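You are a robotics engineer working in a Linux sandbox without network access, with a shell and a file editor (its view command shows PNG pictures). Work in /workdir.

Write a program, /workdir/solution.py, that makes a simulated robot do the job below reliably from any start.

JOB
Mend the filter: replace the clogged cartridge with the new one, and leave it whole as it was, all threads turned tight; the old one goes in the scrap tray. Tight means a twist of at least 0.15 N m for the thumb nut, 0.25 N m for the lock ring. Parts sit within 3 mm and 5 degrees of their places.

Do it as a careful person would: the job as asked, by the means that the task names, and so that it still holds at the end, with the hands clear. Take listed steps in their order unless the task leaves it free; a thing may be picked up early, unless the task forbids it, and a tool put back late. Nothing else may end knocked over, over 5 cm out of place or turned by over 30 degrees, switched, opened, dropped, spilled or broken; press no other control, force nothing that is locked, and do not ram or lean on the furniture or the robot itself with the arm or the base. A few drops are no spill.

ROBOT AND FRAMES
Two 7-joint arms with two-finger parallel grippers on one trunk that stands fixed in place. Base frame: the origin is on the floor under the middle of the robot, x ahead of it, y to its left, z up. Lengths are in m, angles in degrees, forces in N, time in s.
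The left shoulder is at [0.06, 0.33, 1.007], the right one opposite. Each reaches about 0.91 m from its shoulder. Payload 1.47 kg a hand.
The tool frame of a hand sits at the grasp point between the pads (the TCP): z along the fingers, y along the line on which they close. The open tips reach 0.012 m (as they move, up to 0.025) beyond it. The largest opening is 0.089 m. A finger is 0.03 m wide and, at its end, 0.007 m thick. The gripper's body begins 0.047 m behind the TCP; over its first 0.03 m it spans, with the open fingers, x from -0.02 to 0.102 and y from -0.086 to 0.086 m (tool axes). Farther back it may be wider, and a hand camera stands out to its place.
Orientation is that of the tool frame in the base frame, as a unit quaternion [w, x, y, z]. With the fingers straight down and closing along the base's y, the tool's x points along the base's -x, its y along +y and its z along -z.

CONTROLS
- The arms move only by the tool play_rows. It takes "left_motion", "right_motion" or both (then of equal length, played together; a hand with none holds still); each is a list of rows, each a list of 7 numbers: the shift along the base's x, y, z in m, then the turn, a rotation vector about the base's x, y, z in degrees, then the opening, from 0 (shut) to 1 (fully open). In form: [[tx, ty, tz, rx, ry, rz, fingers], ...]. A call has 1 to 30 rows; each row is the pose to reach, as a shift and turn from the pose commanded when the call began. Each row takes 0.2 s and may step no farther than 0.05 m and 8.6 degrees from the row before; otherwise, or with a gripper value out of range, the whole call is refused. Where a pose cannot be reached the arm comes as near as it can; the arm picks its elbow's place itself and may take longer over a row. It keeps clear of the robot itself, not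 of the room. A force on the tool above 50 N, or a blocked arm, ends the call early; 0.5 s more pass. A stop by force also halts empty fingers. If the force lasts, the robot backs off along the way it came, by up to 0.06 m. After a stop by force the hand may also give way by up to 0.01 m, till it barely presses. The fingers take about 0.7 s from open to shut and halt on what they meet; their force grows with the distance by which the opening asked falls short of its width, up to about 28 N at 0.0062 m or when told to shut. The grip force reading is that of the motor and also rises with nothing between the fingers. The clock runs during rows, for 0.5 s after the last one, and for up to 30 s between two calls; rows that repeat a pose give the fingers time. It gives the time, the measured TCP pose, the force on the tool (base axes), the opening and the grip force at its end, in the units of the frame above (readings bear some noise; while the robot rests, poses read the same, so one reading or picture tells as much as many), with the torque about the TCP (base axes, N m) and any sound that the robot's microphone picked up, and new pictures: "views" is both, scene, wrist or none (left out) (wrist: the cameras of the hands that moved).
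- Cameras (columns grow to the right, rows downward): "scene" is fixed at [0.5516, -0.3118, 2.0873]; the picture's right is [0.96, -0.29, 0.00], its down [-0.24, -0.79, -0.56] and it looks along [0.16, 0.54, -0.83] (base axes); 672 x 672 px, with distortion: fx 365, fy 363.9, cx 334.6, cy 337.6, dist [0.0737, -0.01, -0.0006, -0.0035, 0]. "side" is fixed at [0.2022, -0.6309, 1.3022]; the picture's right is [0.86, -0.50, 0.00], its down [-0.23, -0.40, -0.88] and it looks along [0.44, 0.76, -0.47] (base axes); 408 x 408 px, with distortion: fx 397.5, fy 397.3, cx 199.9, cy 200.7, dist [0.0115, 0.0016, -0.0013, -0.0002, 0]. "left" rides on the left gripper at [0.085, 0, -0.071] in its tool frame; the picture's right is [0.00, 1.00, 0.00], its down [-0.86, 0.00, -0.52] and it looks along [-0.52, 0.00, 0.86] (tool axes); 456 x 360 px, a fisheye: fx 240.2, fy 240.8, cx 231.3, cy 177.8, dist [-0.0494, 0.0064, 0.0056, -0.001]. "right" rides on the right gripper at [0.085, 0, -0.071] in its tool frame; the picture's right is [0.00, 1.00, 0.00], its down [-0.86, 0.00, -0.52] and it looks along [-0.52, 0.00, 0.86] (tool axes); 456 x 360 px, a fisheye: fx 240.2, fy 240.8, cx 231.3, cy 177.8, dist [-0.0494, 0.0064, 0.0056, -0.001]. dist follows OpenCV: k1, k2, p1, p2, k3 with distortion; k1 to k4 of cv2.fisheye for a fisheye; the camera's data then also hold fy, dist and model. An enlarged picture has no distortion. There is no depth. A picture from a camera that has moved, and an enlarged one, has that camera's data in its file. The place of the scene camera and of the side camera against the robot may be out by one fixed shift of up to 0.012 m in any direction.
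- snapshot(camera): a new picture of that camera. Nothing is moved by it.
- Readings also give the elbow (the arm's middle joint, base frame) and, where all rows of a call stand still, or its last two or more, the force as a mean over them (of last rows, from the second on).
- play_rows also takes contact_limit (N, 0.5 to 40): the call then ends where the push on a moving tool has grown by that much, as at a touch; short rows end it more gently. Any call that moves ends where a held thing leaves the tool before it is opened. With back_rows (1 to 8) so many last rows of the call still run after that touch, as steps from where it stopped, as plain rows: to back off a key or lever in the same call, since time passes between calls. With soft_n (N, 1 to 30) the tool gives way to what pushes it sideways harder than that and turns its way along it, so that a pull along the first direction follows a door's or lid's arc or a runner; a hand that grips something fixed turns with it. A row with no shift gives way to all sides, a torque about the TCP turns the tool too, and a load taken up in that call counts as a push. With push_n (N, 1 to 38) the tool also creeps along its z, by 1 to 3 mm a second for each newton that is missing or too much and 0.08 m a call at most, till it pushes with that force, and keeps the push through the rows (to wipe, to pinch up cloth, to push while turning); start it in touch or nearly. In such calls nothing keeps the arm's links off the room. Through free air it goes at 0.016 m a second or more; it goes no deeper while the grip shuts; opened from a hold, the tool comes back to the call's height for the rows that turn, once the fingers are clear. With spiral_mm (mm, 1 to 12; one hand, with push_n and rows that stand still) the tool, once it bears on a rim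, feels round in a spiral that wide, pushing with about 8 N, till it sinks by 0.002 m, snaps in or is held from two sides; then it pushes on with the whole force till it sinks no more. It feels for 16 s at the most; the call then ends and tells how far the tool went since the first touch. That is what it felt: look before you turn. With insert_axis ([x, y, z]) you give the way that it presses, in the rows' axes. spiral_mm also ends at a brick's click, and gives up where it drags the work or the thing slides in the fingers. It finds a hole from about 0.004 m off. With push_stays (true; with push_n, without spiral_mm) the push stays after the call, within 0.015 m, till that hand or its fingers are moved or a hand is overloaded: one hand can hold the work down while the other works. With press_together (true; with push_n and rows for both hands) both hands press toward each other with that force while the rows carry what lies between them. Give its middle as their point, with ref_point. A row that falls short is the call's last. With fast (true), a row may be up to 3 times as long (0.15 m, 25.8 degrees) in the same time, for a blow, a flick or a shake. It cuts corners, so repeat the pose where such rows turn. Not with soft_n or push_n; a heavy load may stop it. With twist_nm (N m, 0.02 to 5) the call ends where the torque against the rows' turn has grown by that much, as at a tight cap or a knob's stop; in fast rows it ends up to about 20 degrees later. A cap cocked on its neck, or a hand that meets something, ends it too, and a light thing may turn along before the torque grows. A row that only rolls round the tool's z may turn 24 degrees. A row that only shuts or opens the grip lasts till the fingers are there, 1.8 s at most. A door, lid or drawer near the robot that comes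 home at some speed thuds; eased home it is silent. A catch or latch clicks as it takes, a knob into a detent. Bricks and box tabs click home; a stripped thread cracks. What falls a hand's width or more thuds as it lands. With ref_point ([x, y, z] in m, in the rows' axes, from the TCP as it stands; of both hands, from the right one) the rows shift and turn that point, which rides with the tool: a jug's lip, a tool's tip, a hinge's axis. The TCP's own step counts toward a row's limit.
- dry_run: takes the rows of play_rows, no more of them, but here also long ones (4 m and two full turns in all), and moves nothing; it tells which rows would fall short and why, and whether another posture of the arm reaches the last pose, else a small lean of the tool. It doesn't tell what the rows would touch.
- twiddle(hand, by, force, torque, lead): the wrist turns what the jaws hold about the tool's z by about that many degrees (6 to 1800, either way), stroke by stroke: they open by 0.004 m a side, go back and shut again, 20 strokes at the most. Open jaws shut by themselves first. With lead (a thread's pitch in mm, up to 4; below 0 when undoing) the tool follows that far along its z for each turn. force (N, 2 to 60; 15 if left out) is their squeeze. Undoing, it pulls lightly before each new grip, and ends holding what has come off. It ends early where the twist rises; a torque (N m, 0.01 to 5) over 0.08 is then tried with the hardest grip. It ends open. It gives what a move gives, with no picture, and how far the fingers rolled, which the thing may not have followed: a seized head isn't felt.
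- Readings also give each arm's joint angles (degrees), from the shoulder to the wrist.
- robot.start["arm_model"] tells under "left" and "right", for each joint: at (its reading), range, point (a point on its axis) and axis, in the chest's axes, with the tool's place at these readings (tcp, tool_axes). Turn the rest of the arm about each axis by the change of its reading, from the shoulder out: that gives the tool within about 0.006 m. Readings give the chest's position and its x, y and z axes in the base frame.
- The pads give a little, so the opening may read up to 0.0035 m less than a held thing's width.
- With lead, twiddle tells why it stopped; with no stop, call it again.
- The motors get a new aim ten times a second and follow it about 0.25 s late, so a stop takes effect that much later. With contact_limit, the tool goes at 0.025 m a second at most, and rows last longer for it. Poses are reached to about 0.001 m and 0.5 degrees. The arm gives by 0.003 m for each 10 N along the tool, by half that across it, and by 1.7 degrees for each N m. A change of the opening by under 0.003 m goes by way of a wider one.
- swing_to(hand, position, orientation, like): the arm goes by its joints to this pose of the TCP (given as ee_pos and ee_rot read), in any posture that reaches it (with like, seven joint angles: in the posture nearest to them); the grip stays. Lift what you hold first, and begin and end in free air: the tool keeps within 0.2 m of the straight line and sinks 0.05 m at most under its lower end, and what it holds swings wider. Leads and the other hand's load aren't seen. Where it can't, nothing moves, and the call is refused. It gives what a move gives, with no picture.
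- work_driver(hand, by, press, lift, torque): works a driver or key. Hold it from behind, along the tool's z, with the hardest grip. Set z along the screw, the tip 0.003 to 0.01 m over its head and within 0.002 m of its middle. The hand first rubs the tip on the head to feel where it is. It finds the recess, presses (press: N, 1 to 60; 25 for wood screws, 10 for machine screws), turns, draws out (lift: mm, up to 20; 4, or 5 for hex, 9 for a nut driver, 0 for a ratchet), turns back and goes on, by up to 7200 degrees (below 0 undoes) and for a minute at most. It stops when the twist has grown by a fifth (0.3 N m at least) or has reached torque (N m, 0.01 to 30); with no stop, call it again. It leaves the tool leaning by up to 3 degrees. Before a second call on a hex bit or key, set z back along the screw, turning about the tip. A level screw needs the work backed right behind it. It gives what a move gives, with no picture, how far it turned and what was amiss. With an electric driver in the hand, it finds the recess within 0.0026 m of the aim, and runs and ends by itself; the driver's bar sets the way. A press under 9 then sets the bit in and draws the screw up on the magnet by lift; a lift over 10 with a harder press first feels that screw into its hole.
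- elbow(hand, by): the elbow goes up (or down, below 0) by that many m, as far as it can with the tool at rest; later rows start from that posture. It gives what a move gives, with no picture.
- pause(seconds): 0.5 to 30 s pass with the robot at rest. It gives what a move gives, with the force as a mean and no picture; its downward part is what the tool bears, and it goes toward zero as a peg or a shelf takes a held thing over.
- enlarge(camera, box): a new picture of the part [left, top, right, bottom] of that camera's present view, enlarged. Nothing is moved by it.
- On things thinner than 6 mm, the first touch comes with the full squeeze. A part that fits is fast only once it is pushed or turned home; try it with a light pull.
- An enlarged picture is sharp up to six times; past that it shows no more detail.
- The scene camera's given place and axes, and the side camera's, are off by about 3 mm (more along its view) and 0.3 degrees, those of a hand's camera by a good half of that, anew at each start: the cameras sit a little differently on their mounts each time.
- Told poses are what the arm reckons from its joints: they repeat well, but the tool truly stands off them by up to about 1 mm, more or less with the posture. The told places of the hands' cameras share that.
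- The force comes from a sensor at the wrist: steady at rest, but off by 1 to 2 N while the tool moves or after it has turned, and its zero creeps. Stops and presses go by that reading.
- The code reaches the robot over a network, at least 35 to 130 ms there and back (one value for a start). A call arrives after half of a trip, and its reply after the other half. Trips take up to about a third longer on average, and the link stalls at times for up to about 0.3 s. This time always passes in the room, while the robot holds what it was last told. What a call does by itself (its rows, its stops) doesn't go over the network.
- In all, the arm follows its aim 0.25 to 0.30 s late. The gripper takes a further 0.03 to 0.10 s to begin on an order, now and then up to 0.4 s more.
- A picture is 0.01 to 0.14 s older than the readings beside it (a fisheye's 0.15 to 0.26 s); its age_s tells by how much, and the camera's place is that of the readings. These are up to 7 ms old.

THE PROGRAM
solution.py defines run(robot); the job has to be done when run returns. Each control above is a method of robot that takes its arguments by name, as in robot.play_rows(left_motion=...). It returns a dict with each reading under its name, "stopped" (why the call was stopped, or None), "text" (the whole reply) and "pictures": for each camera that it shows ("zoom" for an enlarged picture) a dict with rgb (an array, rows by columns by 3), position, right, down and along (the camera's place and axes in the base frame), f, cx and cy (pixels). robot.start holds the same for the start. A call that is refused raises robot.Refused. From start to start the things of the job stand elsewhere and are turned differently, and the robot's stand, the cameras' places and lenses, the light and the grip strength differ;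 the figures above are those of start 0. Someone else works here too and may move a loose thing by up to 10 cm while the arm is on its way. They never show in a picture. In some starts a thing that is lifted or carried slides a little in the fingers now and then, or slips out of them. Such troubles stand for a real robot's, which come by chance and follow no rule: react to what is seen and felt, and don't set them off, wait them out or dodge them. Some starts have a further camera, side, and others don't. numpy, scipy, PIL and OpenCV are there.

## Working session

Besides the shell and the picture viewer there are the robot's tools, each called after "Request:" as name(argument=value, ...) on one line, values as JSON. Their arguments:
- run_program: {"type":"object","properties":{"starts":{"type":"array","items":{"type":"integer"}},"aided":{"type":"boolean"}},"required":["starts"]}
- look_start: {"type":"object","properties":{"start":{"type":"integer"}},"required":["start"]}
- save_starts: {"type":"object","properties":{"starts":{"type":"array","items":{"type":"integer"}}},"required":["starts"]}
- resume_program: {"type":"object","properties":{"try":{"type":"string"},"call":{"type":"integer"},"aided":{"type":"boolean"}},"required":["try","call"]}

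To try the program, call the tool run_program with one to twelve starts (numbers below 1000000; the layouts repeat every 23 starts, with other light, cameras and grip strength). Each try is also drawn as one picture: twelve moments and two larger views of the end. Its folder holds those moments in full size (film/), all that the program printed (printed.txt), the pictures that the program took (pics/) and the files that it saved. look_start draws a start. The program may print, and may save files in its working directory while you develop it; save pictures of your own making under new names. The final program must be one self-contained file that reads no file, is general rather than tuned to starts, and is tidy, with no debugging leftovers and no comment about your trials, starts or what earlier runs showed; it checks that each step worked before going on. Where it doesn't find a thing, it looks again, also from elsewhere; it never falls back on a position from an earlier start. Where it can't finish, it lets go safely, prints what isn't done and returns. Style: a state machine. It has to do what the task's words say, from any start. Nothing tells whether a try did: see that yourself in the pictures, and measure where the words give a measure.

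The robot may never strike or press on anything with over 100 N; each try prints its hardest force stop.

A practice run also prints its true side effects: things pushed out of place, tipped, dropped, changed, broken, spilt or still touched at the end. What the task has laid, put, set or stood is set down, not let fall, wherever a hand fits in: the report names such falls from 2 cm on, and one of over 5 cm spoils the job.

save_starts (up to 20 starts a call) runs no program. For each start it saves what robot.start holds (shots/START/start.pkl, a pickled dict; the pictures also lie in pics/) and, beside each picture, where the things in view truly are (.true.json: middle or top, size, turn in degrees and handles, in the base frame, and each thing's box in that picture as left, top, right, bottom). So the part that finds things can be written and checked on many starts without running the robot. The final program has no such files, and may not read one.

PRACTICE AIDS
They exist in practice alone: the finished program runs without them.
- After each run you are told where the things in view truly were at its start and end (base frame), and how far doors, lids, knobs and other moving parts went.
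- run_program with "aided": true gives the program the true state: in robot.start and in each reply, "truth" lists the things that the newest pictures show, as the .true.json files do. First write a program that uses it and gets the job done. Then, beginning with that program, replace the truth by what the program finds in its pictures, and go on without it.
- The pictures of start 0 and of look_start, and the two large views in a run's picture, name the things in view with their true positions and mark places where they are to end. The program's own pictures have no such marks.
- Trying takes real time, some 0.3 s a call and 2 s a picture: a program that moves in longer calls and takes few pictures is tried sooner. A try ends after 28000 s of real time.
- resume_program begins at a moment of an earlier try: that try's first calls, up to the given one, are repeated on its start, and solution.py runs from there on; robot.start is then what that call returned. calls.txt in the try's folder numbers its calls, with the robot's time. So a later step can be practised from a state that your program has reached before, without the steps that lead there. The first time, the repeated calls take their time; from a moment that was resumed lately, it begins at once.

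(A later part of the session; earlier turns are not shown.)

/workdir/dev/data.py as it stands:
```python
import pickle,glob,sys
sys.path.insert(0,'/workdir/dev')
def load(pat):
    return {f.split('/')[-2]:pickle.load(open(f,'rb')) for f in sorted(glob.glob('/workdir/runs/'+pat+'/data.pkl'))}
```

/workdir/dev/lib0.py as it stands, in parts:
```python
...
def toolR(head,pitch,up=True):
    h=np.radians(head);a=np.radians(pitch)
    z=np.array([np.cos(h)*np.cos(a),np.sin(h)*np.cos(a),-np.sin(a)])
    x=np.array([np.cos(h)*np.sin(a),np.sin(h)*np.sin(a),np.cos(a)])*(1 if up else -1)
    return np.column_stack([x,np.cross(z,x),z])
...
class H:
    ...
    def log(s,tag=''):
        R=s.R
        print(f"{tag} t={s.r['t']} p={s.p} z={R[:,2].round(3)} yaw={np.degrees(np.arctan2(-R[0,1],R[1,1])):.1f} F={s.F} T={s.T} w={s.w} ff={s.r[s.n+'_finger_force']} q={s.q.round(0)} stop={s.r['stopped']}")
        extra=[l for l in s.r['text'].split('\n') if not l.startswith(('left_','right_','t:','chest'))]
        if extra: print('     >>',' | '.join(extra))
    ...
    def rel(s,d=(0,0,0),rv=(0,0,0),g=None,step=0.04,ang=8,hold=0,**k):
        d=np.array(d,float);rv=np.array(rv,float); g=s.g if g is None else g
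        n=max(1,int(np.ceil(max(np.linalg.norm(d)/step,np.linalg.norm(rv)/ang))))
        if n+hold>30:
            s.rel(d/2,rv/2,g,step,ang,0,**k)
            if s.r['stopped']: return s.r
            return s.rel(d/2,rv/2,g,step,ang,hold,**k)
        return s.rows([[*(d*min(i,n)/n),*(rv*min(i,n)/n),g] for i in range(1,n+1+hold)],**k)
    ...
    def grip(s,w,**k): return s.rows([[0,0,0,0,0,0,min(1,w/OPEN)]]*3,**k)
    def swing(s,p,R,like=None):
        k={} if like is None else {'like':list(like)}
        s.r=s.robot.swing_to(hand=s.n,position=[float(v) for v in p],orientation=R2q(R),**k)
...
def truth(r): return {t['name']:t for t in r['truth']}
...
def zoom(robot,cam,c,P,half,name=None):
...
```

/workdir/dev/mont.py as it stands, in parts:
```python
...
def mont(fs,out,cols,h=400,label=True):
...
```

```bash
cd /workdir; for f in 2 3 4 5 6; do echo "=== e$f"; cat dev/e$f.py; done; cat dev/mont.py; cat shots/0/pics/000_scene.true.json | head -c 3500
```

```text
=== e2
def arc(L,F,h1,z,back=0.006,pitch=10,ang=8,dz=0,**k):
    h0=np.degrees(np.arctan2(L.R[1,2],L.R[0,2]))
    ref=np.r_[F[:2]-L.p[:2],0]
    L.rel(d=(0,0,dz),rv=(0,0,h1-h0),ang=ang,ref_point=[float(v) for v in ref],**k)
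def pose(F,h,z,back=0.006,pitch=10):
    return np.array([F[0]-back*np.cos(np.radians(h)),F[1]-back*np.sin(np.radians(h)),z]),toolR(h,pitch)
def run(robot):
    L=H(robot,g=0); F=np.array([0.629,0.2367,0])
    for i in range(12):
        L.grip(0.075)
        arc(L,F,-40,0.819); L.to(*pose(F,-40,0.819)); 
        if i<2: L.log('back'); print(L.r['left_elbow'])
        L.grip(0); L.log('gripped')
        arc(L,F,50,0.819,dz=0.0005,views='wrist'); L.log('turn'); show(L.r,['lock ring','filter dome'])
        if i<2: print(L.r['left_elbow'])
        L.rel(d=(0,0,0.003),step=0.001,contact_limit=8); L.log('   pull')
        if L.F[2]>-3 and not L.r['stopped']: break
        L.rel(d=(0,0,-0.002))
=== e3
def pics(robot,L,name,P=None,half=70):
    r=robot.snapshot(camera='left'); c=r['pictures']['left']
    zoom(robot,'left',c,L.p+L.R[:,2]*0.02 if P is None else P,half,name)
    return r
def setdown(L,z,tag):
    L.to([L.p[0],L.p[1],z+0.008]); L.rel(d=(0,0,-0.014),step=0.002,contact_limit=3); L.log(tag+' down')
def run(robot):
    t0=time.time()
    L=H(robot,g=0); F=np.array([0.629,0.2367,0])
    L.rel(d=(0,0,-0.002)); L.grip(0.08); L.log('open')
    L.rel(d=-0.07*L.R[:,2]); L.rel(d=(0,0,0.15)); L.log('up')
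    R=toolR(-10,70,True)
    L.swing(F+[-0.02,0,1.0],R,like=[10,20,0,90,0,50,0]); L.log('swing')
    L.to(F+[0,0,0.97],R,g=0.8,views='wrist'); show(L.r,['lock ring','filter dome'])
    L.to(F+[0,0,0.905],R,contact_limit=6); L.log('at dome')
    L.grip(0); L.log('gripped'); pics(robot,L,'dome_grip')
    L.rel(d=(0,0,0.02),contact_limit=6); L.log('lift')
    L.rel(d=(0,0,0.105),step=0.02,views='both'); L.log('lifted'); show(L.r,['lock ring','filter dome','thumb nut'])
    S=np.array([0.72,0.09,0])
    L.to(S+[0,0,L.p[2]],step=0.03)
    L.to(S+[0,0,0.905-0.062+0.02],step=0.03)
    L.rel(d=(0,0,-0.03),step=0.003,contact_limit=3); L.log('dome down')
    L.grip(0.07); L.rel(d=(0,0,0.13),views='wrist'); show(L.r,['lock ring','filter dome'])
    R=down(-10)
    L.to(F+[0,0,0.96],R,g=0.5); L.log('over nut'); pics(robot,L,'nut_over',F+[0,0,0.91])
    L.to(F+[0,0,0.9245],R,contact_limit=5); L.log('at nut')
    L.grip(0); L.log('gripped'); r=pics(robot,L,'nut_grip')
    print('real',time.time()-t0)
    for i in range(4):
        L.call('twiddle',hand='left',by=-720,force=20,lead=-1.0); L.log('twiddle'); print(L.r['text'].split('\n')[0])
        show(robot.snapshot(camera='left'),['thumb nut','end disc'])
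        if L.w<0.027: break
    print('real',time.time()-t0)
=== e4
def roll(L,deg,dz=0,**k):
    n=int(np.ceil(abs(deg)/23)); z=L.R[:,2]; z=np.array([0,0,-1.])
    L.rows([[0,0,dz*i/n,*(-z*deg*i/n),L.g] for i in range(1,n+1)],**k)
def cam(L): return np.degrees(np.arctan2(L.R[1,0],L.R[0,0]))
def pics(robot,L,name,P=None,half=70):
    r=robot.snapshot(camera='left'); c=r['pictures']['left']
    zoom(robot,'left',c,L.p+L.R[:,2]*0.02 if P is None else P,half,name)
    return r
def setdown(L,S,z,tag):
    L.to([S[0],S[1],L.p[2]],step=0.03); L.to([S[0],S[1],z+0.006],step=0.03); L.rel(d=(0,0,-0.012),step=0.002,contact_limit=3); L.log(tag+' down')
def run(robot):
    t0=time.time()
    L=H(robot,g=0); F=np.array([0.629,0.2367,0]); z=0.9245
    try: roll(L,140,0.0005)
    except robot.Refused as e: print('refused',e); return
    L.log('first'); z+=0.0005
    for i in range(12):
        L.rows([[0,0,0,0,0,0,0.036/OPEN]]); roll(L,-280); L.to(F+[0,0,z],down(-150)); 
        if i<2: L.log('back')
        L.rows([[0,0,0,0,0,0,0]])
        if i<2: L.log('grip')
        roll(L,280,0.001); z+=0.00097; L.log('turn')
        if i>=6:
            L.rel(d=(0,0,0.0025),step=0.0013); L.log('  pull')
            if L.F[2]>-2.5: break
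            L.rel(d=(0,0,-0.0025))
    print('real',time.time()-t0)
    L.rel(d=(0,0,0.015)); roll(L,-140); L.to(L.p,down(-10)); show(pics(robot,L,'nut_held'),['thumb nut']); L.log('nut held')
    setdown(L,[0.58,0.10],0.9245-0.149,'nut'); L.grip(0.045); L.rel(d=(0,0,0.03)); show(pics(robot,L,'nut_mat',np.array([0.58,0.10,0.76])),['thumb nut'])
    L.rel(d=(0,0,0.15)); L.to(F+[0,0,0.95],g=0.05/OPEN); pics(robot,L,'disc_over',F+[0,0,0.9])
    L.to(F+[0,0,0.914],down(-10),contact_limit=5); L.grip(0); L.log('disc grip'); pics(robot,L,'disc_grip')
    L.rel(d=(0,0,0.035),step=0.01); L.log('disc up'); show(pics(robot,L,'disc_held'),['end disc','clogged cartridge'])
    setdown(L,[0.64,0.10],0.914-0.139,'disc'); L.grip(0.05); L.rel(d=(0,0,0.03)); show(pics(robot,L,'disc_mat',np.array([0.64,0.10,0.76])),['end disc'])
    L.rel(d=(0,0,0.15)); L.to(F+[0,0,0.95],g=0.055/OPEN); pics(robot,L,'cart_over',F+[0,0,0.89])
    R=toolR(-10,70); L.to(F+[0,0,0.95],R); L.to(F+[0,0,0.877],R,contact_limit=5); L.grip(0); L.log('cart grip'); pics(robot,L,'cart_grip')
    L.rel(d=(0,0,0.01),contact_limit=10); L.log('cart pull')
    L.rel(d=(0,0,0.10),step=0.02); L.log('cart up'); show(pics(robot,L,'cart_held'),['clogged cartridge'])
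    L.to([0.644,-0.09,0.98],toolR(-35,70),step=0.03); setdown(L,[0.644,-0.09],0.877-0.063,'cart'); L.grip(0.06); L.rel(d=(0,0,0.08),views='wrist');show(L.r,['clogged cartridge'])
    L.rel(d=(0,0,0.09)); L.to(F+[0,0,0.95],down(-10)); pics(robot,L,'rod_over',F+[0,0,0.87])
    L.to(F+[-0.03,0,0.95],toolR(-10,40)); pics(robot,L,'rod_side',F+[0,0,0.85])
    print('real',time.time()-t0)
=== e5
def roll(L,deg,dz=0,rate=23,**k):
    n=int(np.ceil(abs(deg)/rate)); z=np.array([0,0,-1.])
    L.rows([[0,0,dz*i/n,*(-z*deg*i/n),L.g] for i in range(1,n+1)],**k)
def cam(L): return np.degrees(np.arctan2(L.R[1,0],L.R[0,0]))
def pics(robot,L,name,P=None,half=70):
    r=robot.snapshot(camera='left'); c=r['pictures']['left']
    zoom(robot,'left',c,L.p+L.R[:,2]*0.02 if P is None else P,half,name)
    return r
def exact(L,p,R,**k):
    L.to(p,R,**k)
    for i in range(3):
        e=L.p-p; a=np.degrees(Rot.from_matrix(L.R@R.T).as_rotvec()); print('   err',(e*1000).round(1),a.round(2))
        if np.abs(e).max()<0.00025: break
        L.to(p,R)
def run(robot):
    t0=time.time()
    L=H(robot); F=np.array([0.629,0.2367,0]); N=np.array([0.666,0.435,0])
    R=toolR(10,70)
    L.to(N+[0,0,0.95],R); L.to(N+[0,0,0.86],R,g=0.7); r=pics(robot,L,'new_over',N+[0,0,0.82]); show(r,['new cartridge'])
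    exact(L,N+[0,0,0.81],R); L.grip(0); L.log('grip')
    L.rel(d=(0,0,0.175),step=0.03); R=toolR(-10,70); exact(L,F+[0,0,0.98],R); show(pics(robot,L,'new_held'),['new cartridge'])
    L.rel(d=(0,0,-0.015),contact_limit=4); L.log('in')
    L.rel(d=(0,0,-0.07),step=0.015); L.log('in2')
    L.rel(d=(0,0,-0.025),step=0.003,contact_limit=4); L.log('seat'); L.grip(0.055); L.rel(d=(0,0,0.07),views='wrist'); show(L.r,['new cartridge'])
    for name,S,z0,w in [('end disc',np.array([0.647,0.098,0]),0.775,0.05),('thumb nut',np.array([0.579,0.099,0]),0.7755,0.042)]:
        R=down(-100)
        L.to(S+[0,0,0.95],R,g=w/OPEN); exact(L,S+[0,0,z0+0.01],R); L.rel(d=(0,0,-0.01),contact_limit=4); L.grip(0); L.log('grip')
        L.rel(d=(0,0,0.17),step=0.03); R=down(-10); exact(L,F+[0,0,0.941],R); show(pics(robot,L,name[-3:]+'_held'),[name])
        L.rel(d=(0,0,-0.032),step=0.002,contact_limit=3); L.log('seat'); show(robot.snapshot(camera='left'),[name])
        if name=='end disc': L.grip(0.05); L.rel(d=(0,0,0.04))
    print('real',time.time()-t0)
    L.rel(d=(0,0,-0.001)); L.log('press')
    roll(L,-140,-0.0005,twist_nm=0.1); L.log('first');show(robot.snapshot(camera='left'),['thumb nut'])
    z=L.p[2]
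    for i in range(10):
        L.rows([[0,0,0,0,0,0,0.036/OPEN]]); roll(L,280); L.to(F+[0,0,z],down(130)); L.rows([[0,0,0,0,0,0,0]])
        L.rel(d=(0,0,-0.0005))
        roll(L,-280,-0.001,rate=23 if i<5 else 10,twist_nm=0.1); z-=0.00097; L.log('turn'); show(robot.snapshot(camera='left'),['thumb nut'])
        if L.r['stopped']: break
    for i in range(10):
        L.call('pause',seconds=0.5); print('T',L.T,cam(L),L.r['text'].split('\n')[-1][:80])
        roll(L,-2,rate=1)
    show(robot.snapshot(camera='left'),['thumb nut'])
    print('real',time.time()-t0)
=== e6
def roll(L,deg,dz=0,rate=23,**k):
    n=int(np.ceil(abs(deg)/rate)); z=np.array([0,0,-1.])
    L.rows([[0,0,dz*i/n,*(-z*deg*i/n),L.g] for i in range(1,n+1)],**k)
def cam(L): return np.degrees(np.arctan2(L.R[1,0],L.R[0,0]))
def pics(robot,L,name,P=None,half=70):
    r=robot.snapshot(camera='left'); c=r['pictures']['left']
    zoom(robot,'left',c,L.p+L.R[:,2]*0.02 if P is None else P,half,name)
    return r
def exact(L,p,R,**k):
    L.to(p,R,**k)
    for i in range(3):
        e=L.p-p; a=np.degrees(Rot.from_matrix(L.R@R.T).as_rotvec()); print('   err',(e*1000).round(1),a.round(2))
        if np.abs(e).max()<0.00025: break
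        L.to(p,R)

def run(robot):
    t0=time.time()
    L=H(robot); F=np.array([0.629,0.2367,0]); S=np.array([0.579,0.099,0]); R=down(-100)
    for z in [0.95,0.87,0.83,0.80]:
        L.to(S+[0,0,z],R,g=0.045/OPEN,views='wrist'); print(z); show(L.r,['thumb nut'])
        S2=np.array(truth(L.r)['thumb nut']['centre'])*[1,1,0]
        if np.abs(S2-S).max()>0.001: S=S2; L.to(S+[0,0,z],R)
    L.to(S+[0,0,0.7757],R,contact_limit=4); L.grip(0); L.log('grip')
    name='thumb nut'
    L.rel(d=(0,0,0.17),step=0.03); R=down(-10); L.to(F+[0,0,0.941],R); show(pics(robot,L,name[-3:]+'_held'),[name])
    L.rel(d=(0,0,-0.012),step=0.002,contact_limit=3); L.log('seat'); show(robot.snapshot(camera='left'),[name])
    L.rel(d=(0,0,-0.001)); L.log('press')
    roll(L,-140,-0.0005,twist_nm=0.1); L.log('first');show(robot.snapshot(camera='left'),['thumb nut'])
    z=L.p[2]
    for i in range(10):
        L.rows([[0,0,0,0,0,0,0.036/OPEN]]); roll(L,280); L.to(F+[0,0,z],down(130)); L.rows([[0,0,0,0,0,0,0]])
        if i<2: L.rel(d=(0,0,-0.0005))
        roll(L,-280,-0.001,rate=23 if i<5 else 10,twist_nm=0.1); z-=0.00097; L.log('turn'); show(robot.snapshot(camera='left'),['thumb nut'])
        if L.r['stopped']: break
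    for i in range(14):
        L.call('pause',seconds=0.5); print('T',L.T,round(cam(L),1),L.F,L.r['text'].split('\n')[-1][:80])
        roll(L,-2,rate=1)
        if i%4==3: show(robot.snapshot(camera='left'),['thumb nut','filter head'])
    print('real',time.time()-t0)
import sys,cv2,numpy as np
def mont(fs,out,cols,h=400,label=True):
    ims=[]
    for f in fs:
        im=cv2.imread(f) if isinstance(f,str) else f
        im=cv2.resize(im,(int(im.shape[1]*h/im.shape[0]),h),interpolation=cv2.INTER_AREA if im.shape[0]>h else cv2.INTER_CUBIC)
        if label and isinstance(f,str): cv2.putText(im,f.split('/')[-1][:-4],(4,16),0,0.5,(0,255,255),1)
        ims.append(im)
    rows=[np.hstack(ims[i:i+cols]) for i in range(0,len(ims),cols)]
    W=max(r.shape[1] for r in rows)
    cv2.imwrite(out,np.vstack([np.pad(r,((0,0),(0,W-r.shape[1]),(0,0))) for r in rows]))
if __name__=='__main__':
    mont(sys.argv[3:],'/workdir/v/a.jpg',int(sys.argv[1]),int(sys.argv[2]))
{"time_s": 0.0, "things": [{"name": "filter head", "centre": [0.687, 0.11, 0.829], "size": [0.16, 0.11, 0.161], "yaw": -45.0, "tilt": 0, "foot_top_z": [0.749, 0.91], "box": [311, 418, 363, 464]}, {"name": "new cartridge", "centre": [0.727, 0.393, 0.756], "size": [0.035, 0.033, 0.072], "yaw": 175.0, "tilt": 90, "foot_top_z": [0.735, 0.778], "box": [320, 363, 331, 382]}, {"name": "end disc", "centre": [0.687, 0.11, 0.893], "size": [0.034, 0.032, 0.01], "yaw": -45.0, "tilt": 0, "foot_top_z": [0.888, 0.898], "box": [332, 422, 342, 432]}, {"name": "filter dome", "centre": [0.687, 0.11, 0.866], "size": [0.051, 0.05, 0.111], "yaw": -45.0, "tilt": 0, "foot_top_z": [0.811, 0.922], "box": [331, 418, 344, 441]}, {"name": "thumb nut", "centre": [0.687, 0.11, 0.904], "size": [0.025, 0.025, 0.012], "yaw": -45.0, "tilt": 0, "foot_top_z":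 [0.898, 0.91], "box": [333, 422, 341, 430]}, {"name": "lock ring", "centre": [0.687, 0.11, 0.81], "size": [0.059, 0.059, 0.019], "yaw": -45.0, "tilt": 0, "foot_top_z": [0.801, 0.82], "box": [328, 429, 345, 444]}, {"name": "clogged cartridge", "centre": [0.687, 0.11, 0.852], "size": [0.035, 0.033, 0.072], "yaw": -45.0, "tilt": 0, "foot_top_z": [0.816, 0.888], "box": [332, 429, 342, 440]}, {"name": "filter scrap", "top": [0.65, -0.213, 0.753], "size": [0.124, 0.104], "yaw": -96.0}]}
```

```bash
cd /workdir; python3 - <<'E'
import sys; sys.path.insert(0,'dev')
from data import *; from mont import mont
D=load('010_*')
ims=[d[0]['cam']['rgb'][...,::-1].copy() for d in D.values()]
mont(ims,'/workdir/v/a.jpg',4,360)
print(list(D))
E
```

```text
['010_start23', '010_start24', '010_start25', '010_start26', '010_start27', '010_start28', '010_start30', '010_start32', '010_start33', '010_start39', '010_start41', '010_start44']
```

View /workdir/v/a.jpg

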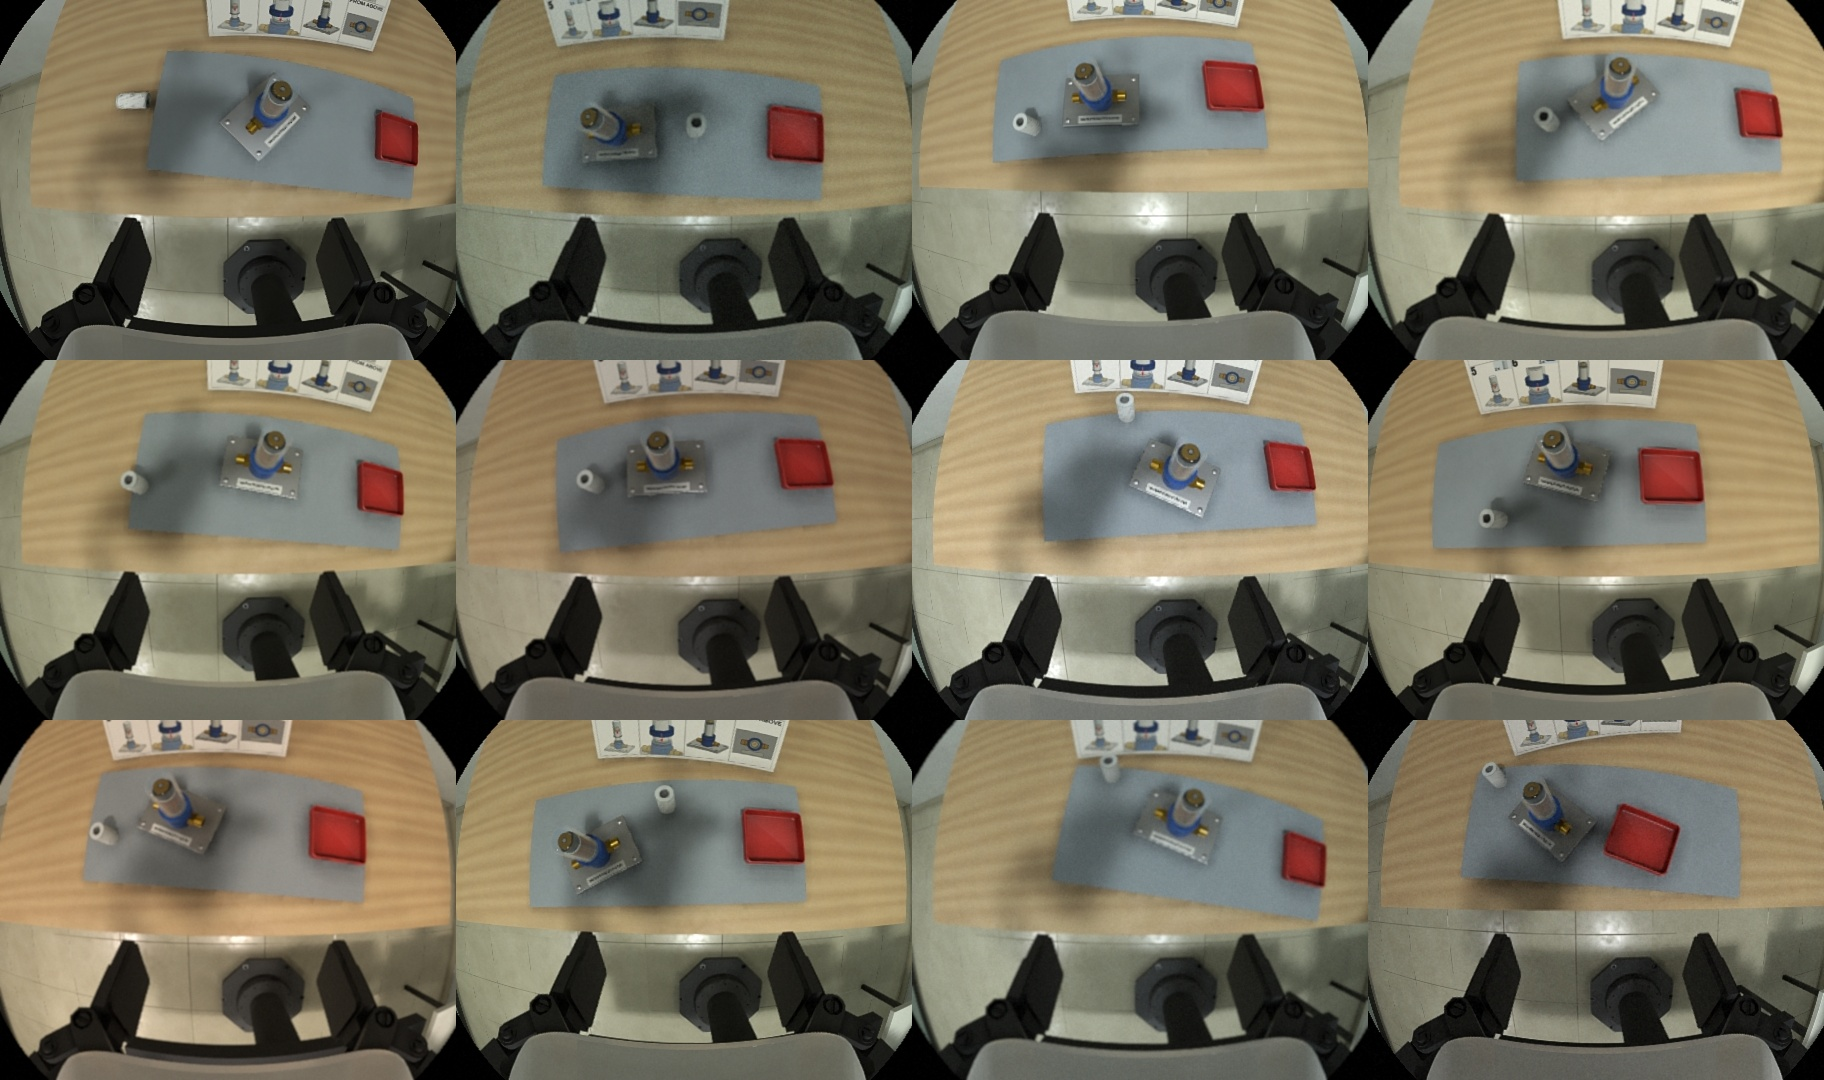

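```bash
cd /workdir; ls runs/009_start22 runs/005_start22; tail -5 runs/009_start22/calls.txt; tail -30 runs/009_start22/printed.txt | cut -c1-260; sed -n 60,100p runs/005_start22/calls.txt | cut -c1-160; cat runs/005_start22/printed.txt | cut -c1-230 | head -50
```

```text
runs/005_start22:
calls.txt
film
film.png
pics
printed.txt
solution.py

runs/009_start22:
calls.txt
film
film.png
nut_held.png
pics
printed.txt
solution.py
324 460.9 s snapshot
325 462.0 s pause
326 462.9 s play_rows
327 464.0 s pause
328 465.0 s play_rows
turn t=414.8 p=[0.6301 0.2373 0.926 ] z=[ 0.001  0.004 -1.   ] yaw=29.9 F=[ 3.1  2.  -0.2] T=[-0.08 -0.2   0.02] w=0.0231 ff=27.3 q=[ -45.   67.   93.   89.  -67.   93. -105.] stop=None
     >> left joints allow a turn about the tool's z of: [70.0, -300.0] | stops so far: 2, the hardest at 70 N
     TRUE thumb nut [0.629, 0.237, 0.905] 97.0 0
turn t=427.1 p=[0.6294 0.2371 0.9257] z=[ 0.006  0.002 -1.   ] yaw=29.9 F=[ 3.5 -1.7 -0.4] T=[0.02 0.05 0.02] w=0.0231 ff=27.5 q=[ -45.   68.   94.   90.  -68.   93. -104.] stop=None
     >> left joints allow a turn about the tool's z of: [70.0, -300.0] | stops so far: 2, the hardest at 70 N
     TRUE thumb nut [0.629, 0.237, 0.904] -174.0 0
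turn t=436.6 p=[0.6301 0.2372 0.9251] z=[ 0.003  0.005 -1.   ] yaw=-156.2 F=[0.2 1.2 0.9] T=[-0.15 -0.01 -0.14] w=0.0231 ff=27.6 q=[-44.  49.  76.  91. -49.  78.  62.] stop=stopped in row 12 (left hand): the torque grew by the amount asked; the commanded pose 
     >> left joints allow a turn about the tool's z of: [240.0, -130.0] | stops so far: 2, the hardest at 70 N | stopped in row 12 (left hand): the torque grew by the amount asked; the commanded pose is now the measured one
     TRUE thumb nut [0.629, 0.237, 0.904] 91.0 0
T [-0.1  -0.01 -0.15] 23.8 [-0.4  0.7  1. ] stops so far: 2, the hardest at 70 N
T [-0.04 -0.03  0.1 ] 22.3 [-0.1 -0.1  0.8] stops so far: 2, the hardest at 70 N
T [0.   0.01 0.12] 20.3 [ 0.3 -0.2  0.6] stops so far: 2, the hardest at 70 N
T [-0.03 -0.03  0.15] 18.4 [-0.2 -0.1  0.6] stops so far: 2, the hardest at 70 N
     TRUE thumb nut [0.629, 0.237, 0.904] 83.0 0
     TRUE filter head [0.629, 0.237, 0.829] -68.0 0
T [ 0.02 -0.06  0.14] 16.2 [-0.3 -0.3  0.7] stops so far: 2, the hardest at 70 N
T [-0.02 -0.03  0.14] 14.6 [-0.2 -0.1  0.7] stops so far: 2, the hardest at 70 N
T [-0.03  0.    0.18] 12.2 [ 0.  -0.1  0.6] stops so far: 2, the hardest at 70 N
T [-0.03 -0.01  0.11] 10.3 [-0.1  0.1  0.8] stops so far: 2, the hardest at 70 N
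     TRUE thumb nut [0.629, 0.237, 0.904] 77.0 0
     TRUE filter head [0.629, 0.237, 0.829] -69.0 0
T [ 0.02 -0.02  0.24] 8.6 [ 0.3 -0.4  1. ] stops so far: 2, the hardest at 70 N
T [ 0.   -0.03  0.4 ] 6.8 [ 0.  -0.3  0.9] stops so far: 2, the hardest at 70 N
T [-0.01 -0.02  0.4 ] 4.5 [ 0.  -0.2  0.6] stops so far: 2, the hardest at 70 N
T [ 0.   -0.07  0.35] 2.6 [ 2.4 -1.1  0.8] stops so far: 2, the hardest at 70 N
     TRUE thumb nut [0.629, 0.237, 0.904] 77.0 0
     TRUE filter head [0.629, 0.237, 0.829] -69.0 0
T [-0.01 -0.04  0.28] 0.5 [-0.6  0.   0.8] stops so far: 2, the hardest at 70 N
T [-0.02 -0.08  0.28] -1.3 [ 2.6 -0.9  0.7] stops so far: 2, the hardest at 70 N
real 283.4271273612976
60 99.9 s play_rows
61 100.7 s play_rows
62 102.4 s play_rows
63 105.2 s play_rows
64 106.0 s play_rows
65 107.5 s play_rows
66 110.1 s play_rows
67 111.3 s play_rows
68 112.0 s play_rows
69 113.4 s play_rows
70 116.2 s play_rows
71 117.0 s play_rows
72 118.3 s play_rows
73 120.9 s play_rows
74 122.1 s play_rows
back t=26.7 p=[0.6243 0.2378 0.818 ] z=[ 0.861 -0.479 -0.17 ] yaw=150.9 F=[ 0.1 -0.3 -0.3] T=[-0.01 -0.03  0.03] w=0.0749 ff=0.0 q=[ 58. 118. -81. 122.  19. -94.  96.] stop=None
     >> left hand out of reach, approached as far as the arm can: row 1 (row 1: joint 2, 6 at its end (1 is at the shoulder); short by 0.001 m and 5.0 degrees) | left joints allow a turn about the tool's z of: [270.0, -80.0]
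[0.2389, 0.141, 0.8631]
gripped t=28.3 p=[0.6248 0.2391 0.818 ] z=[ 0.861 -0.479 -0.17 ] yaw=150.9 F=[ 2.1  1.8 -0.3] T=[-0.1   0.01  0.06] w=0.0578 ff=27.7 q=[ 58. 118. -81. 122.  19. -95.  96.] stop=None
     >> left joints allow a turn about the tool's z of: [270.0, -80.0]
turn t=30.8 p=[0.626  0.2328 0.8186] z=[ 0.64   0.75  -0.165] yaw=-130.5 F=[3.9 2.7 0.6] T=[-0.34 -0.03 -0.08] w=0.0578 ff=27.9 q=[ 97. 100. -74. 117.  18.  27.  93.] stop=None
     >> left joints allow a turn about the tool's z of: [320.0, -100.0]
     TRUE lock ring [0.629, 0.237, 0.811] 39.0 0
     TRUE filter dome [0.629, 0.237, 0.866] -68.0 0
[0.074, 0.0391, 0.944]
   pull t=32.0 p=[0.626  0.2327 0.8187] z=[ 0.639  0.751 -0.165] yaw=-130.4 F=[ 2.2  2.2 -6. ] T=[ 0.02 -0.16  0.  ] w=0.0578 ff=27.7 q=[ 97. 100. -74. 117.  18.  27.  93.] stop=None
     >> left joints allow a turn about the tool's z of: [320.0, -100.0]
back t=38.1 p=[0.6256 0.2364 0.8198] z=[ 0.858 -0.484 -0.171] yaw=150.6 F=[ 0.  -0.4 -0.7] T=[-0.04 -0.08  0.07] w=0.0749 ff=0.1 q=[ 58. 118. -81. 122.  19. -95.  96.] stop=None
     >> left hand out of reach, approached as far as the arm can: row 1 (row 1: joint 2, 6 at its end (1 is at the shoulder); short by 0.002 m and 5.0 degrees) | left joints allow a turn about the tool's z of: [270.0, -80.0]
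[0.2399, 0.141, 0.8649]
gripped t=39.7 p=[0.626  0.2386 0.8199] z=[ 0.861 -0.479 -0.172] yaw=150.9 F=[ 2.   2.1 -0.5] T=[-0.06 -0.09  0.06] w=0.0587 ff=27.8 q=[ 58. 117. -81. 122.  18. -95.  96.] stop=None
     >> left joints allow a turn about the tool's z of: [270.0, -80.0]
turn t=42.3 p=[0.6268 0.2337 0.8202] z=[ 0.64   0.75  -0.167] yaw=-130.5 F=[2.4 1.1 0.1] T=[-0.01 -0.01  0.03] w=0.0587 ff=28.0 q=[ 97.  99. -74. 117.  17.  26.  93.] stop=None
     >> left joints allow a turn about the tool's z of: [320.0, -100.0]
     TRUE lock ring [0.629, 0.237, 0.812] 117.0 0
     TRUE filter dome [0.629, 0.237, 0.866] -68.0 0
[0.075, 0.0389, 0.9471]
   pull t=43.5 p=[0.6268 0.2337 0.8202] z=[ 0.64   0.75  -0.167] yaw=-130.5 F=[ 5.   0.9 -5. ] T=[ 0.   -0.12  0.03] w=0.0587 ff=27.8 q=[ 97.  99. -74. 117.  17.  26.  93.] stop=None
     >> left joints allow a turn about the tool's z of: [320.0, -100.0]
gripped t=51.1 p=[0.626  0.2387 0.8207] z=[ 0.859 -0.484 -0.167] yaw=150.6 F=[ 0.3  3.8 -0.3] T=[-0.08 -0.16  0.06] w=0.0578 ff=27.8 q=[ 58. 118. -81. 121.  19. -95.  96.] stop=None
     >> left joints allow a turn about the tool's z of: [270.0, -80.0]
turn t=53.7 p=[0.627  0.2338 0.8212] z=[ 0.635  0.755 -0.163] yaw=-130.1 F=[ 2.6  1.9 -0.1] T=[ 0.19  0.05 -0.04] w=0.0578 ff=27.7 q=[ 97. 100. -74. 116.  17.  27.  93.] stop=None
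     >> left joints allow a turn about the tool's z of: [320.0, -100.0]
     TRUE lock ring [0.629, 0.237, 0.812] -164.0 0
     TRUE filter dome [0.629, 0.237, 0.866] -68.0 0
   pull t=54.9 p=[0.627  0.2337 0.8212] z=[ 0.636  0.755 -0.16 ] yaw=-130.2 F=[ 2.8  1.5 -4.9] T=[-0.07 -0.1  -0.05] w=0.0578 ff=28.3 q=[ 97.  99. -74. 117.  17.  27.  93.] stop=None
     >> left joints allow a turn about the tool's z of: [320.0, -100.0]
gripped t=62.4 p=[0.6252 0.2389 0.8212] z=[ 0.861 -0.48  -0.167] yaw=150.8 F=[ 1.6  2.  -0.4] T=[ 0.05 -0.04  0.13] w=0.0587 ff=27.4 q=[ 58. 118. -81. 122.  19. -95.  96.] stop=None
     >> left joints allow a turn about the tool's z of: [270.0, -80.0]
turn t=64.9 p=[0.6265 0.2332 0.8218] z=[ 0.632  0.757 -0.163] yaw=-129.9 F=[3.  1.1 0.2] T=[ 0.08  0.21 -0.04] w=0.0587 ff=28.1 q=[ 97. 100. -74. 116.  18.  28.  92.] stop=None
     >> left joints allow a turn about the tool's z of: [320.0, -100.0]
     TRUE lock ring [0.629, 0.237, 0.813] -86.0 0
     TRUE filter dome [0.629, 0.237, 0.866] -68.0 0
   pull t=66.1 p=[0.6264 0.2332 0.8218] z=[ 0.633  0.757 -0.163] yaw=-130.0 F=[ 4.6  0.9 -5. ] T=[0.09 0.06 0.  ] w=0.0587 ff=28.0 q=[ 97. 100. -74. 116.  18.  28.  92.] stop=None
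     >> left joints allow a turn about the tool's z of: [320.0, -100.0]
gripped t=73.8 p=[0.6254 0.2389 0.8224] z=[ 0.863 -0.477 -0.165] yaw=151.1 F=[ 1.8  2.  -0.6] T=[-0.05 -0.1   0.08] w=0.0578 ff=27.9 q=[ 58. 118. -81. 122.  19. -95.  97.] stop=None
     >> left joints allow a turn about the tool's z of: [270.0, -80.0]
turn t=76.4 p=[0.6265 0.2333 0.823 ] z=[ 0.64   0.751 -0.162] yaw=-130.5 F=[3.1 2.3 0. ] T=[ 0.01 -0.01  0.01] w=0.0578 ff=27.8 q=[ 97.  99. -74. 117.  17.  27.  93.] stop=None
     >> left joints allow a turn about the tool's z of: [320.0, -100.0]
     TRUE lock ring [0.629, 0.237, 0.813] -8.0 0
     TRUE filter dome [0.629, 0.237, 0.866] -68.0 0
   pull t=77.5 p=[0.6265 0.2333 0.823 ] z=[ 0.641  0.75  -0.163] yaw=-130.5 F=[ 2.9  2.5 -4.9] T=[-0.03 -0.15 -0.02] w=0.0578 ff=27.1 q=[ 97.  99. -74. 117.  17.  27.  93.] stop=None
     >> left joints allow a turn about the tool's z of: [320.0, -100.0]
gripped t=85.2 p=[0.6245 0.2394 0.8237] z=[ 0.865 -0.475 -0.161] yaw=151.1 F=[ 1.8  2.4 -0.8] T=[-0.06 -0.12  0.06] w=0.0587 ff=28.6 q=[ 58. 118. -81. 122.  19. -94.  96.] stop=None
     >> left joints allow a turn about the tool's z of: [270.0, -80.0]
```

```bash
cd /workdir; cat > dev/e8.py <<'E'
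class C(H):
    def __init__(s,*a,**k):
        super().__init__(*a,**k); s.cp,s.cR=s.p,s.R
    def go(s,p,R=None,**k):
        R=s.cR if R is None else R; p=np.array(p,float)
        s.rel(p-s.cp,np.degrees(Rot.from_matrix(R@s.cR.T).as_rotvec()),**k)
        if s.r['stopped'] or np.linalg.norm(s.p-p)>0.003: s.cp,s.cR=s.p,s.R
        else: s.cp,s.cR=p,R
    def sw(s,p,R,like):
        s.swing(p,R,like); s.cp,s.cR=np.array(p,float),R
    def arc(s,F,deg,dz=0,ang=8.5,**k):
        ref=np.r_[F[:2]-s.cp[:2],0]
        s.rel(d=(0,0,dz),rv=(0,0,deg),ang=ang,ref_point=[float(v) for v in ref],**k)
        Q=Rot.from_rotvec([0,0,np.radians(deg)]).as_matrix()
        p=s.cp+ref-Q@ref+[0,0,dz]
        if s.r['stopped'] or np.linalg.norm(s.p-p)>0.003: s.cp,s.cR=s.p,s.R
        else: s.cp,s.cR=p,Q@s.cR
def pose(F,h,z,back=0.006,pitch=10):
    return np.array([F[0]-back*np.cos(np.radians(h)),F[1]-back*np.sin(np.radians(h)),z]),toolR(h,pitch)
def hd(L): return np.degrees(np.arctan2(L.R[1,2],L.R[0,2]))
def st(robot,L,tag):
    T=truth(robot.snapshot(camera='left'))
    print(tag,L.r['t'],'z',L.p[2],'h',round(hd(L),1),'F',L.F,'T',L.T,L.w,'stop' if L.r['stopped'] else '',[(T[n]['centre'][2],T[n]['yaw'],T[n]['tilt']) if n in T else None for n in('lock ring','filter dome','filter head')])
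def run(robot):
    t0=time.time()
    L=C(robot,g=0); F=np.array([0.629,0.2367,0])
    L.go(L.cp-[0,0,0.002]); L.grip(0.08)
    L.go(L.cp-0.07*L.R[:,2]); L.go(L.cp+[0,0,0.15])
    R=toolR(-10,70); L.sw(F+[-0.02,0,1.0],R,[10,20,0,90,0,50,0])
    L.go(F+[0,0,0.97],R,g=0.8); L.go(F+[0,0,0.905],contact_limit=6); L.grip(0); st(robot,L,'dome grip')
    L.go(F+[0,0,0.925],contact_limit=6); L.go(F+[0,0,1.03],step=0.02); L.go(F+[0.05,-0.1,1.03]); L.go(F+[0.0015,0,1.03]); st(robot,L,'up')
    r=robot.snapshot(camera='left'); zoom(robot,'left',r['pictures']['left'],F+[0,0,0.93],80,'dome_held')
    L.go(F+[0.0015,0,0.93],contact_limit=3); st(robot,L,'half')
    L.go(F+[0.0015,0,0.895],step=0.003,contact_limit=3); st(robot,L,'seat')
    L.grip(0.07); L.go(F+[0,0,0.99]); st(robot,L,'released')
    p,R=pose(F,10,0.98,0.12); L.sw(p,R,[82,101,-67,138,18,-59,88]); L.log('sw')
    z=0.8235
    L.go(*pose(F,10,z,0.08),g=0.9); L.go(*pose(F,10,z),contact_limit=5); L.arc(F,40); 
    r=robot.snapshot(camera='left'); zoom(robot,'left',r['pictures']['left'],F+[0,0,0.815],70,'ring_side')
    for i in range(14):
        L.grip(0); 
        L.go(L.cp-[0,0,0.0007])
        L.arc(F,-75,-0.0005,ang=8.5 if i<8 else 4,twist_nm=0.25); st(robot,L,f'turn{i}')
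        if L.r['stopped']: break
        if i==2: L.go(L.cp+[0,0,0.0035],step=0.0013); st(robot,L,' pull'); L.go(L.cp-[0,0,0.0035])
        z-=0.0005; L.grip(0.078); L.arc(F,75); L.go(*pose(F,50,z))
    for i in range(16):
        L.arc(F,-1.5,ang=1,hold=2); st(robot,L,'  step')
        if L.T[2]>0.7: break
    print('real',time.time()-t0)
E
cat dev/lib0.py dev/e8.py > solution.py
```

```text
(no output)
```

Request:
resume_program(try="005_start22", call=74, aided=true)

```text
start 22: the program ran to its end; ended at 271 s after 115 calls; force stops 0; side effects: filter collar is still touched; picture: runs/011_start22/film.png
truly, at the start (base frame, m): filter head middle [0.629, 0.237, 0.829], turned -68.0 degrees; new cartridge middle [0.666, 0.435, 0.785], turned -76.0 degrees; end disc middle [0.629, 0.237, 0.893], turned -68.0 degrees; filter dome middle [0.629, 0.237, 0.866], turned -68.0 degrees; thumb nut middle [0.629, 0.237, 0.904], turned -68.0 degrees; lock ring middle [0.629, 0.237, 0.81], turned -68.0 degrees; clogged cartridge middle [0.629, 0.237, 0.852], turned -68.0 degrees; filter scrap top [0.644, -0.106, 0.753], turned -90.0 degrees; scrap tray middle [0.644, -0.106, 0.764], turned -90.0 degrees
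truly, at the end (base frame, m): filter head middle [0.628, 0.237, 0.829], turned -69.0 degrees; new cartridge middle [0.666, 0.435, 0.785], turned -76.0 degrees; end disc middle [0.628, 0.237, 0.893], turned -69.0 degrees; filter dome middle [0.629, 0.236, 0.866], turned -69.0 degrees; thumb nut middle [0.628, 0.237, 0.904], turned -69.0 degrees; lock ring middle [0.628, 0.237, 0.81], turned -71.0 degrees; clogged cartridge middle [0.628, 0.237, 0.852], turned -69.0 degrees; filter scrap top [0.643, -0.106, 0.753], turned -90.0 degrees; filter board middle [0.645, 0.134, 0.744], turned -90.0 degrees; filter leaflet middle [0.912, 0.065, 0.873], turned -90.0 degrees; scrap tray middle [0.643, -0.106, 0.764], turned -90.0 degrees
815, -131.0, 0), (0.866, -68.0, 0), (0.829, -68.0, 0)]
turn1 177.6 z 0.823 h -25.1 F [-0.9 -1.3  1.7] T [ 0.   -0.05  0.13] 0.0587  [(0.814, 154.0, 0), (0.866, -68.0, 0), (0.829, -68.0, 0)]
turn2 186.7 z 0.8224 h -25.1 F [-0.4 -0.5  2. ] T [ 0.   -0.06  0.1 ] 0.0581  [(0.814, 79.0, 0), (0.866, -68.0, 0), (0.829, -68.0, 0)]
 pull 187.9 z 0.8224 h -25.1 F [ 0.  -0.4 -6.4] T [-0.04 -0.16  0.05] 0.0581  [(0.814, 79.0, 0), (0.866, -68.0, 0), (0.829, -68.0, 0)]
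turn3 199.4 z 0.8217 h -25.0 F [-0.2 -0.5  1.6] T [-0.05 -0.05  0.13] 0.0584  [(0.813, 5.0, 0), (0.866, -68.0, 0), (0.829, -68.0, 0)]
turn4 209.1 z 0.8213 h -25.2 F [ 2.2 -0.6  1.3] T [ 0.04 -0.03  0.13] 0.0587  [(0.813, -70.0, 0), (0.866, -68.0, 0), (0.829, -68.0, 0)]
turn5 218.3 z 0.8203 h -25.1 F [ 1.5 -2.6 -0.8] T [ 0.   -0.22  0.08] 0.0581  [(0.812, -145.0, 0), (0.866, -68.0, 0), (0.829, -69.0, 0)]
turn6 227.6 z 0.8209 h -25.2 F [-0.1 -1.7  2.2] T [0.02 0.02 0.11] 0.0581  [(0.812, 140.0, 0), (0.866, -68.0, 0), (0.829, -69.0, 0)]
turn7 236.9 z 0.8198 h -25.1 F [ 2.1 -2.4  1.5] T [0.04 0.02 0.07] 0.0587  [(0.811, 65.0, 0), (0.866, -68.0, 0), (0.829, -69.0, 0)]
turn8 248.2 z 0.8194 h -25.3 F [ 2.7 -2.2  2.2] T [ 0.03 -0.07  0.1 ] 0.0581  [(0.811, -11.0, 0), (0.866, -68.0, 0), (0.829, -69.0, 0)]
turn9 259.6 z 0.8191 h -3.4 F [0.5 1.1 0.2] T [-0.03 -0.18 -0.2 ] 0.0581 stop [(0.81, -63.0, 0), (0.866, -68.0, 0), (0.829, -69.0, 0)]
  step 261.0 z 0.8191 h -4.2 F [ 0.1 -1.   0.3] T [-0.06 -0.12  0.22] 0.0581  [(0.81, -64.0, 0), (0.866, -68.0, 0), (0.829, -69.0, 0)]
  step 262.4 z 0.8191 h -5.6 F [ 0.2 -1.2 -0.3] T [ 0.08 -0.02  0.25] 0.0581  [(0.81, -65.0, 0), (0.866, -68.0, 0), (0.829, -69.0, 0)]
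  step 263.8 z 0.8191 h -7.1 F [ 0.1 -1.6 -0.1] T [-0.02 -0.07  0.4 ] 0.0581  [(0.81, -66.0, 0), (0.866, -68.0, 0), (0.829, -69.0, 0)]
  step 265.2 z 0.8191 h -8.6 F [ 0.5 -2.1 -0.5] T [ 0.07 -0.08  0.41] 0.0581  [(0.81, -67.0, 0), (0.866, -68.0, 0), (0.829, -69.0, 0)]
  step 266.7 z 0.819 h -9.9 F [-1.6 -2.2 -0.2] T [0.   0.04 0.42] 0.0581  [(0.81, -68.0, 0), (0.866, -68.0, 0), (0.829, -69.0, 0)]
  step 268.1 z 0.819 h -11.3 F [-0.1 -2.7 -0.6] T [ 0.12 -0.02  0.6 ] 0.0578  [(0.81, -69.0, 0), (0.866, -69.0, 0), (0.829, -69.0, 0)]
  step 269.5 z 0.819 h -12.7 F [-0.3 -3.1 -0.4] T [0.03 0.01 0.66] 0.0578  [(0.81, -70.0, 0), (0.866, -69.0, 0), (0.829, -69.0, 0)]
  step 270.9 z 0.819 h -14.0 F [-1.  -2.8 -0.2] T [-0.01 -0.03  0.71] 0.0578  [(0.81, -71.0, 0), (0.866, -69.0, 0), (0.829, -69.0, 0)]
real 400.78606128692627
```

```bash
cd /workdir; head -12 runs/011_start22/printed.txt | cut -c1-250; python3 dev/mont.py 2 500 runs/011_start22/dome_held.png runs/011_start22/ring_side.png
```

```text
dome grip 135.9 z 0.9052 h -10.7 F [ 0.  -0.2  0.1] T [0.04 0.   0.01] 0.0449  [(0.815, -56.0, 0), (0.866, -68.0, 0), (0.829, -68.0, 0)]
up 142.2 z 1.0295 h -10.7 F [-0.2  0.  -1.1] T [-0.02 -0.04  0.01] 0.0449  [(0.935, -56.0, 0), (0.991, -68.0, 0), (0.829, -68.0, 0)]
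half 147.8 z 0.9303 h -10.7 F [ 0.   0.1 -0.7] T [-0.02  0.    0.01] 0.0449  [(0.836, -56.0, 0), (0.892, -68.0, 0), (0.829, -68.0, 0)]
seat 150.3 z 0.9076 h -10.7 F [-0.3 -0.1 -1. ] T [ 0.01 -0.02  0.  ] 0.0449 stop [(0.815, -57.0, 0), (0.869, -68.0, 0), (0.829, -68.0, 0)]
released 153.1 z 0.9905 h -10.7 F [ 0.   0.2 -0.3] T [-0.04 -0.01 -0.01] 0.07  [(0.815, -57.0, 0), (0.866, -68.0, 0), (0.829, -68.0, 0)]
sw t=156.8 p=[0.5113 0.2155 0.9806] z=[ 0.969  0.174 -0.174] yaw=-169.8 F=[0.6 0.  0.1] T=[0.01 0.01 0.01] w=0.07 ff=0.0 q=[119.  72. -91. 166.   2. -36.  74.] stop=None
turn0 168.3 z 0.8231 h -25.0 F [-0.1 -0.1  1.4] T [-0.01 -0.1   0.11] 0.0584  [(0.815, -131.0, 0), (0.866, -68.0, 0), (0.829, -68.0, 0)]
turn1 177.6 z 0.823 h -25.1 F [-0.9 -1.3  1.7] T [ 0.   -0.05  0.13] 0.0587  [(0.814, 154.0, 0), (0.866, -68.0, 0), (0.829, -68.0, 0)]
turn2 186.7 z 0.8224 h -25.1 F [-0.4 -0.5  2. ] T [ 0.   -0.06  0.1 ] 0.0581  [(0.814, 79.0, 0), (0.866, -68.0, 0), (0.829, -68.0, 0)]
 pull 187.9 z 0.8224 h -25.1 F [ 0.  -0.4 -6.4] T [-0.04 -0.16  0.05] 0.0581  [(0.814, 79.0, 0), (0.866, -68.0, 0), (0.829, -68.0, 0)]
turn3 199.4 z 0.8217 h -25.0 F [-0.2 -0.5  1.6] T [-0.05 -0.05  0.13] 0.0584  [(0.813, 5.0, 0), (0.866, -68.0, 0), (0.829, -68.0, 0)]
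turn4 209.1 z 0.8213 h -25.2 F [ 2.2 -0.6  1.3] T [ 0.04 -0.03  0.13] 0.0587  [(0.813, -70.0, 0), (0.866, -68.0, 0), (0.829, -68.0, 0)]
```

View /workdir/v/a.jpg

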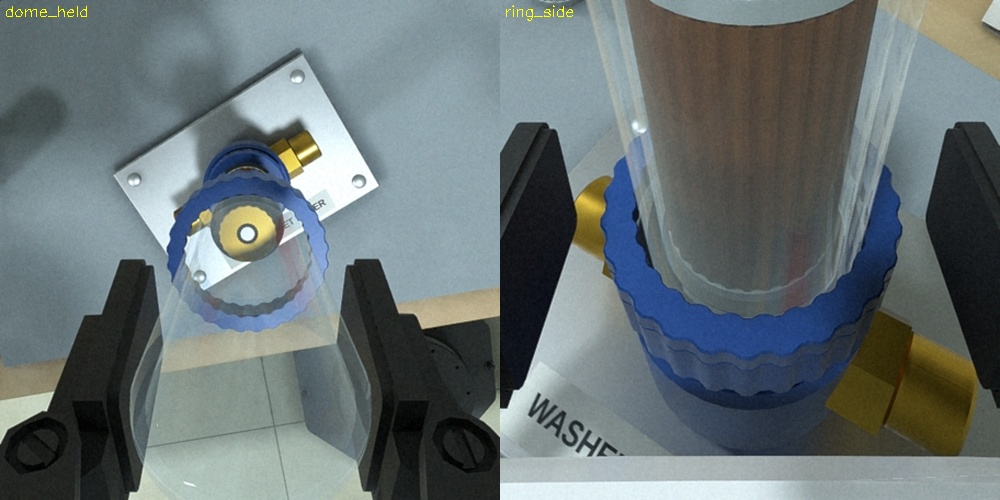

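```bash
cd /workdir; ls v runs/003_start21 runs/003_start21/pics runs/004_start22 runs/004_start22/pics runs/007_start22 | head -120
```

```text
runs/003_start21:
calls.txt
card.png
film
film.png
filter.png
filter2.png
pics
printed.txt
solution.py

runs/003_start21/pics:
000_left.json
000_left.png
000_right.json
000_right.png
000_scene.json
000_scene.png
000_side.json
000_side.png
001_zoom.json
001_zoom.png
002_zoom.json
002_zoom.png
003_zoom.json
003_zoom.png

runs/004_start22:
calls.txt
film
film.png
pics
printed.txt
solution.py
z_at.png
z_look.png
z_look2.png
z_turn.png

runs/004_start22/pics:
000_left.json
000_left.png
000_right.json
000_right.png
000_scene.json
000_scene.png
000_side.json
000_side.png
001_left.json
001_left.png
002_zoom.json
002_zoom.png
003_left.json
003_left.png
005_zoom.json
005_zoom.png
009_left.json
009_left.png
010_left.json
010_left.png
010_scene.json
010_scene.png
011_zoom.json
011_zoom.png
013_scene.json
013_scene.png
014_zoom.json
014_zoom.png

runs/007_start22:
calls.txt
cart_grip.png
cart_held.png
cart_over.png
disc_grip.png
disc_held.png
disc_mat.png
disc_over.png
film
film.png
nut_held.png
nut_mat.png
pics
printed.txt
rod_over.png
rod_side.png
solution.py

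v:
a.jpg
a.png
all_scene.jpg
all_side.jpg
b.jpg
```

```bash
cd /workdir; python3 dev/mont.py 3 640 runs/003_start21/card.png runs/003_start21/filter.png runs/003_start21/filter2.png
```

```text
(no output)
```

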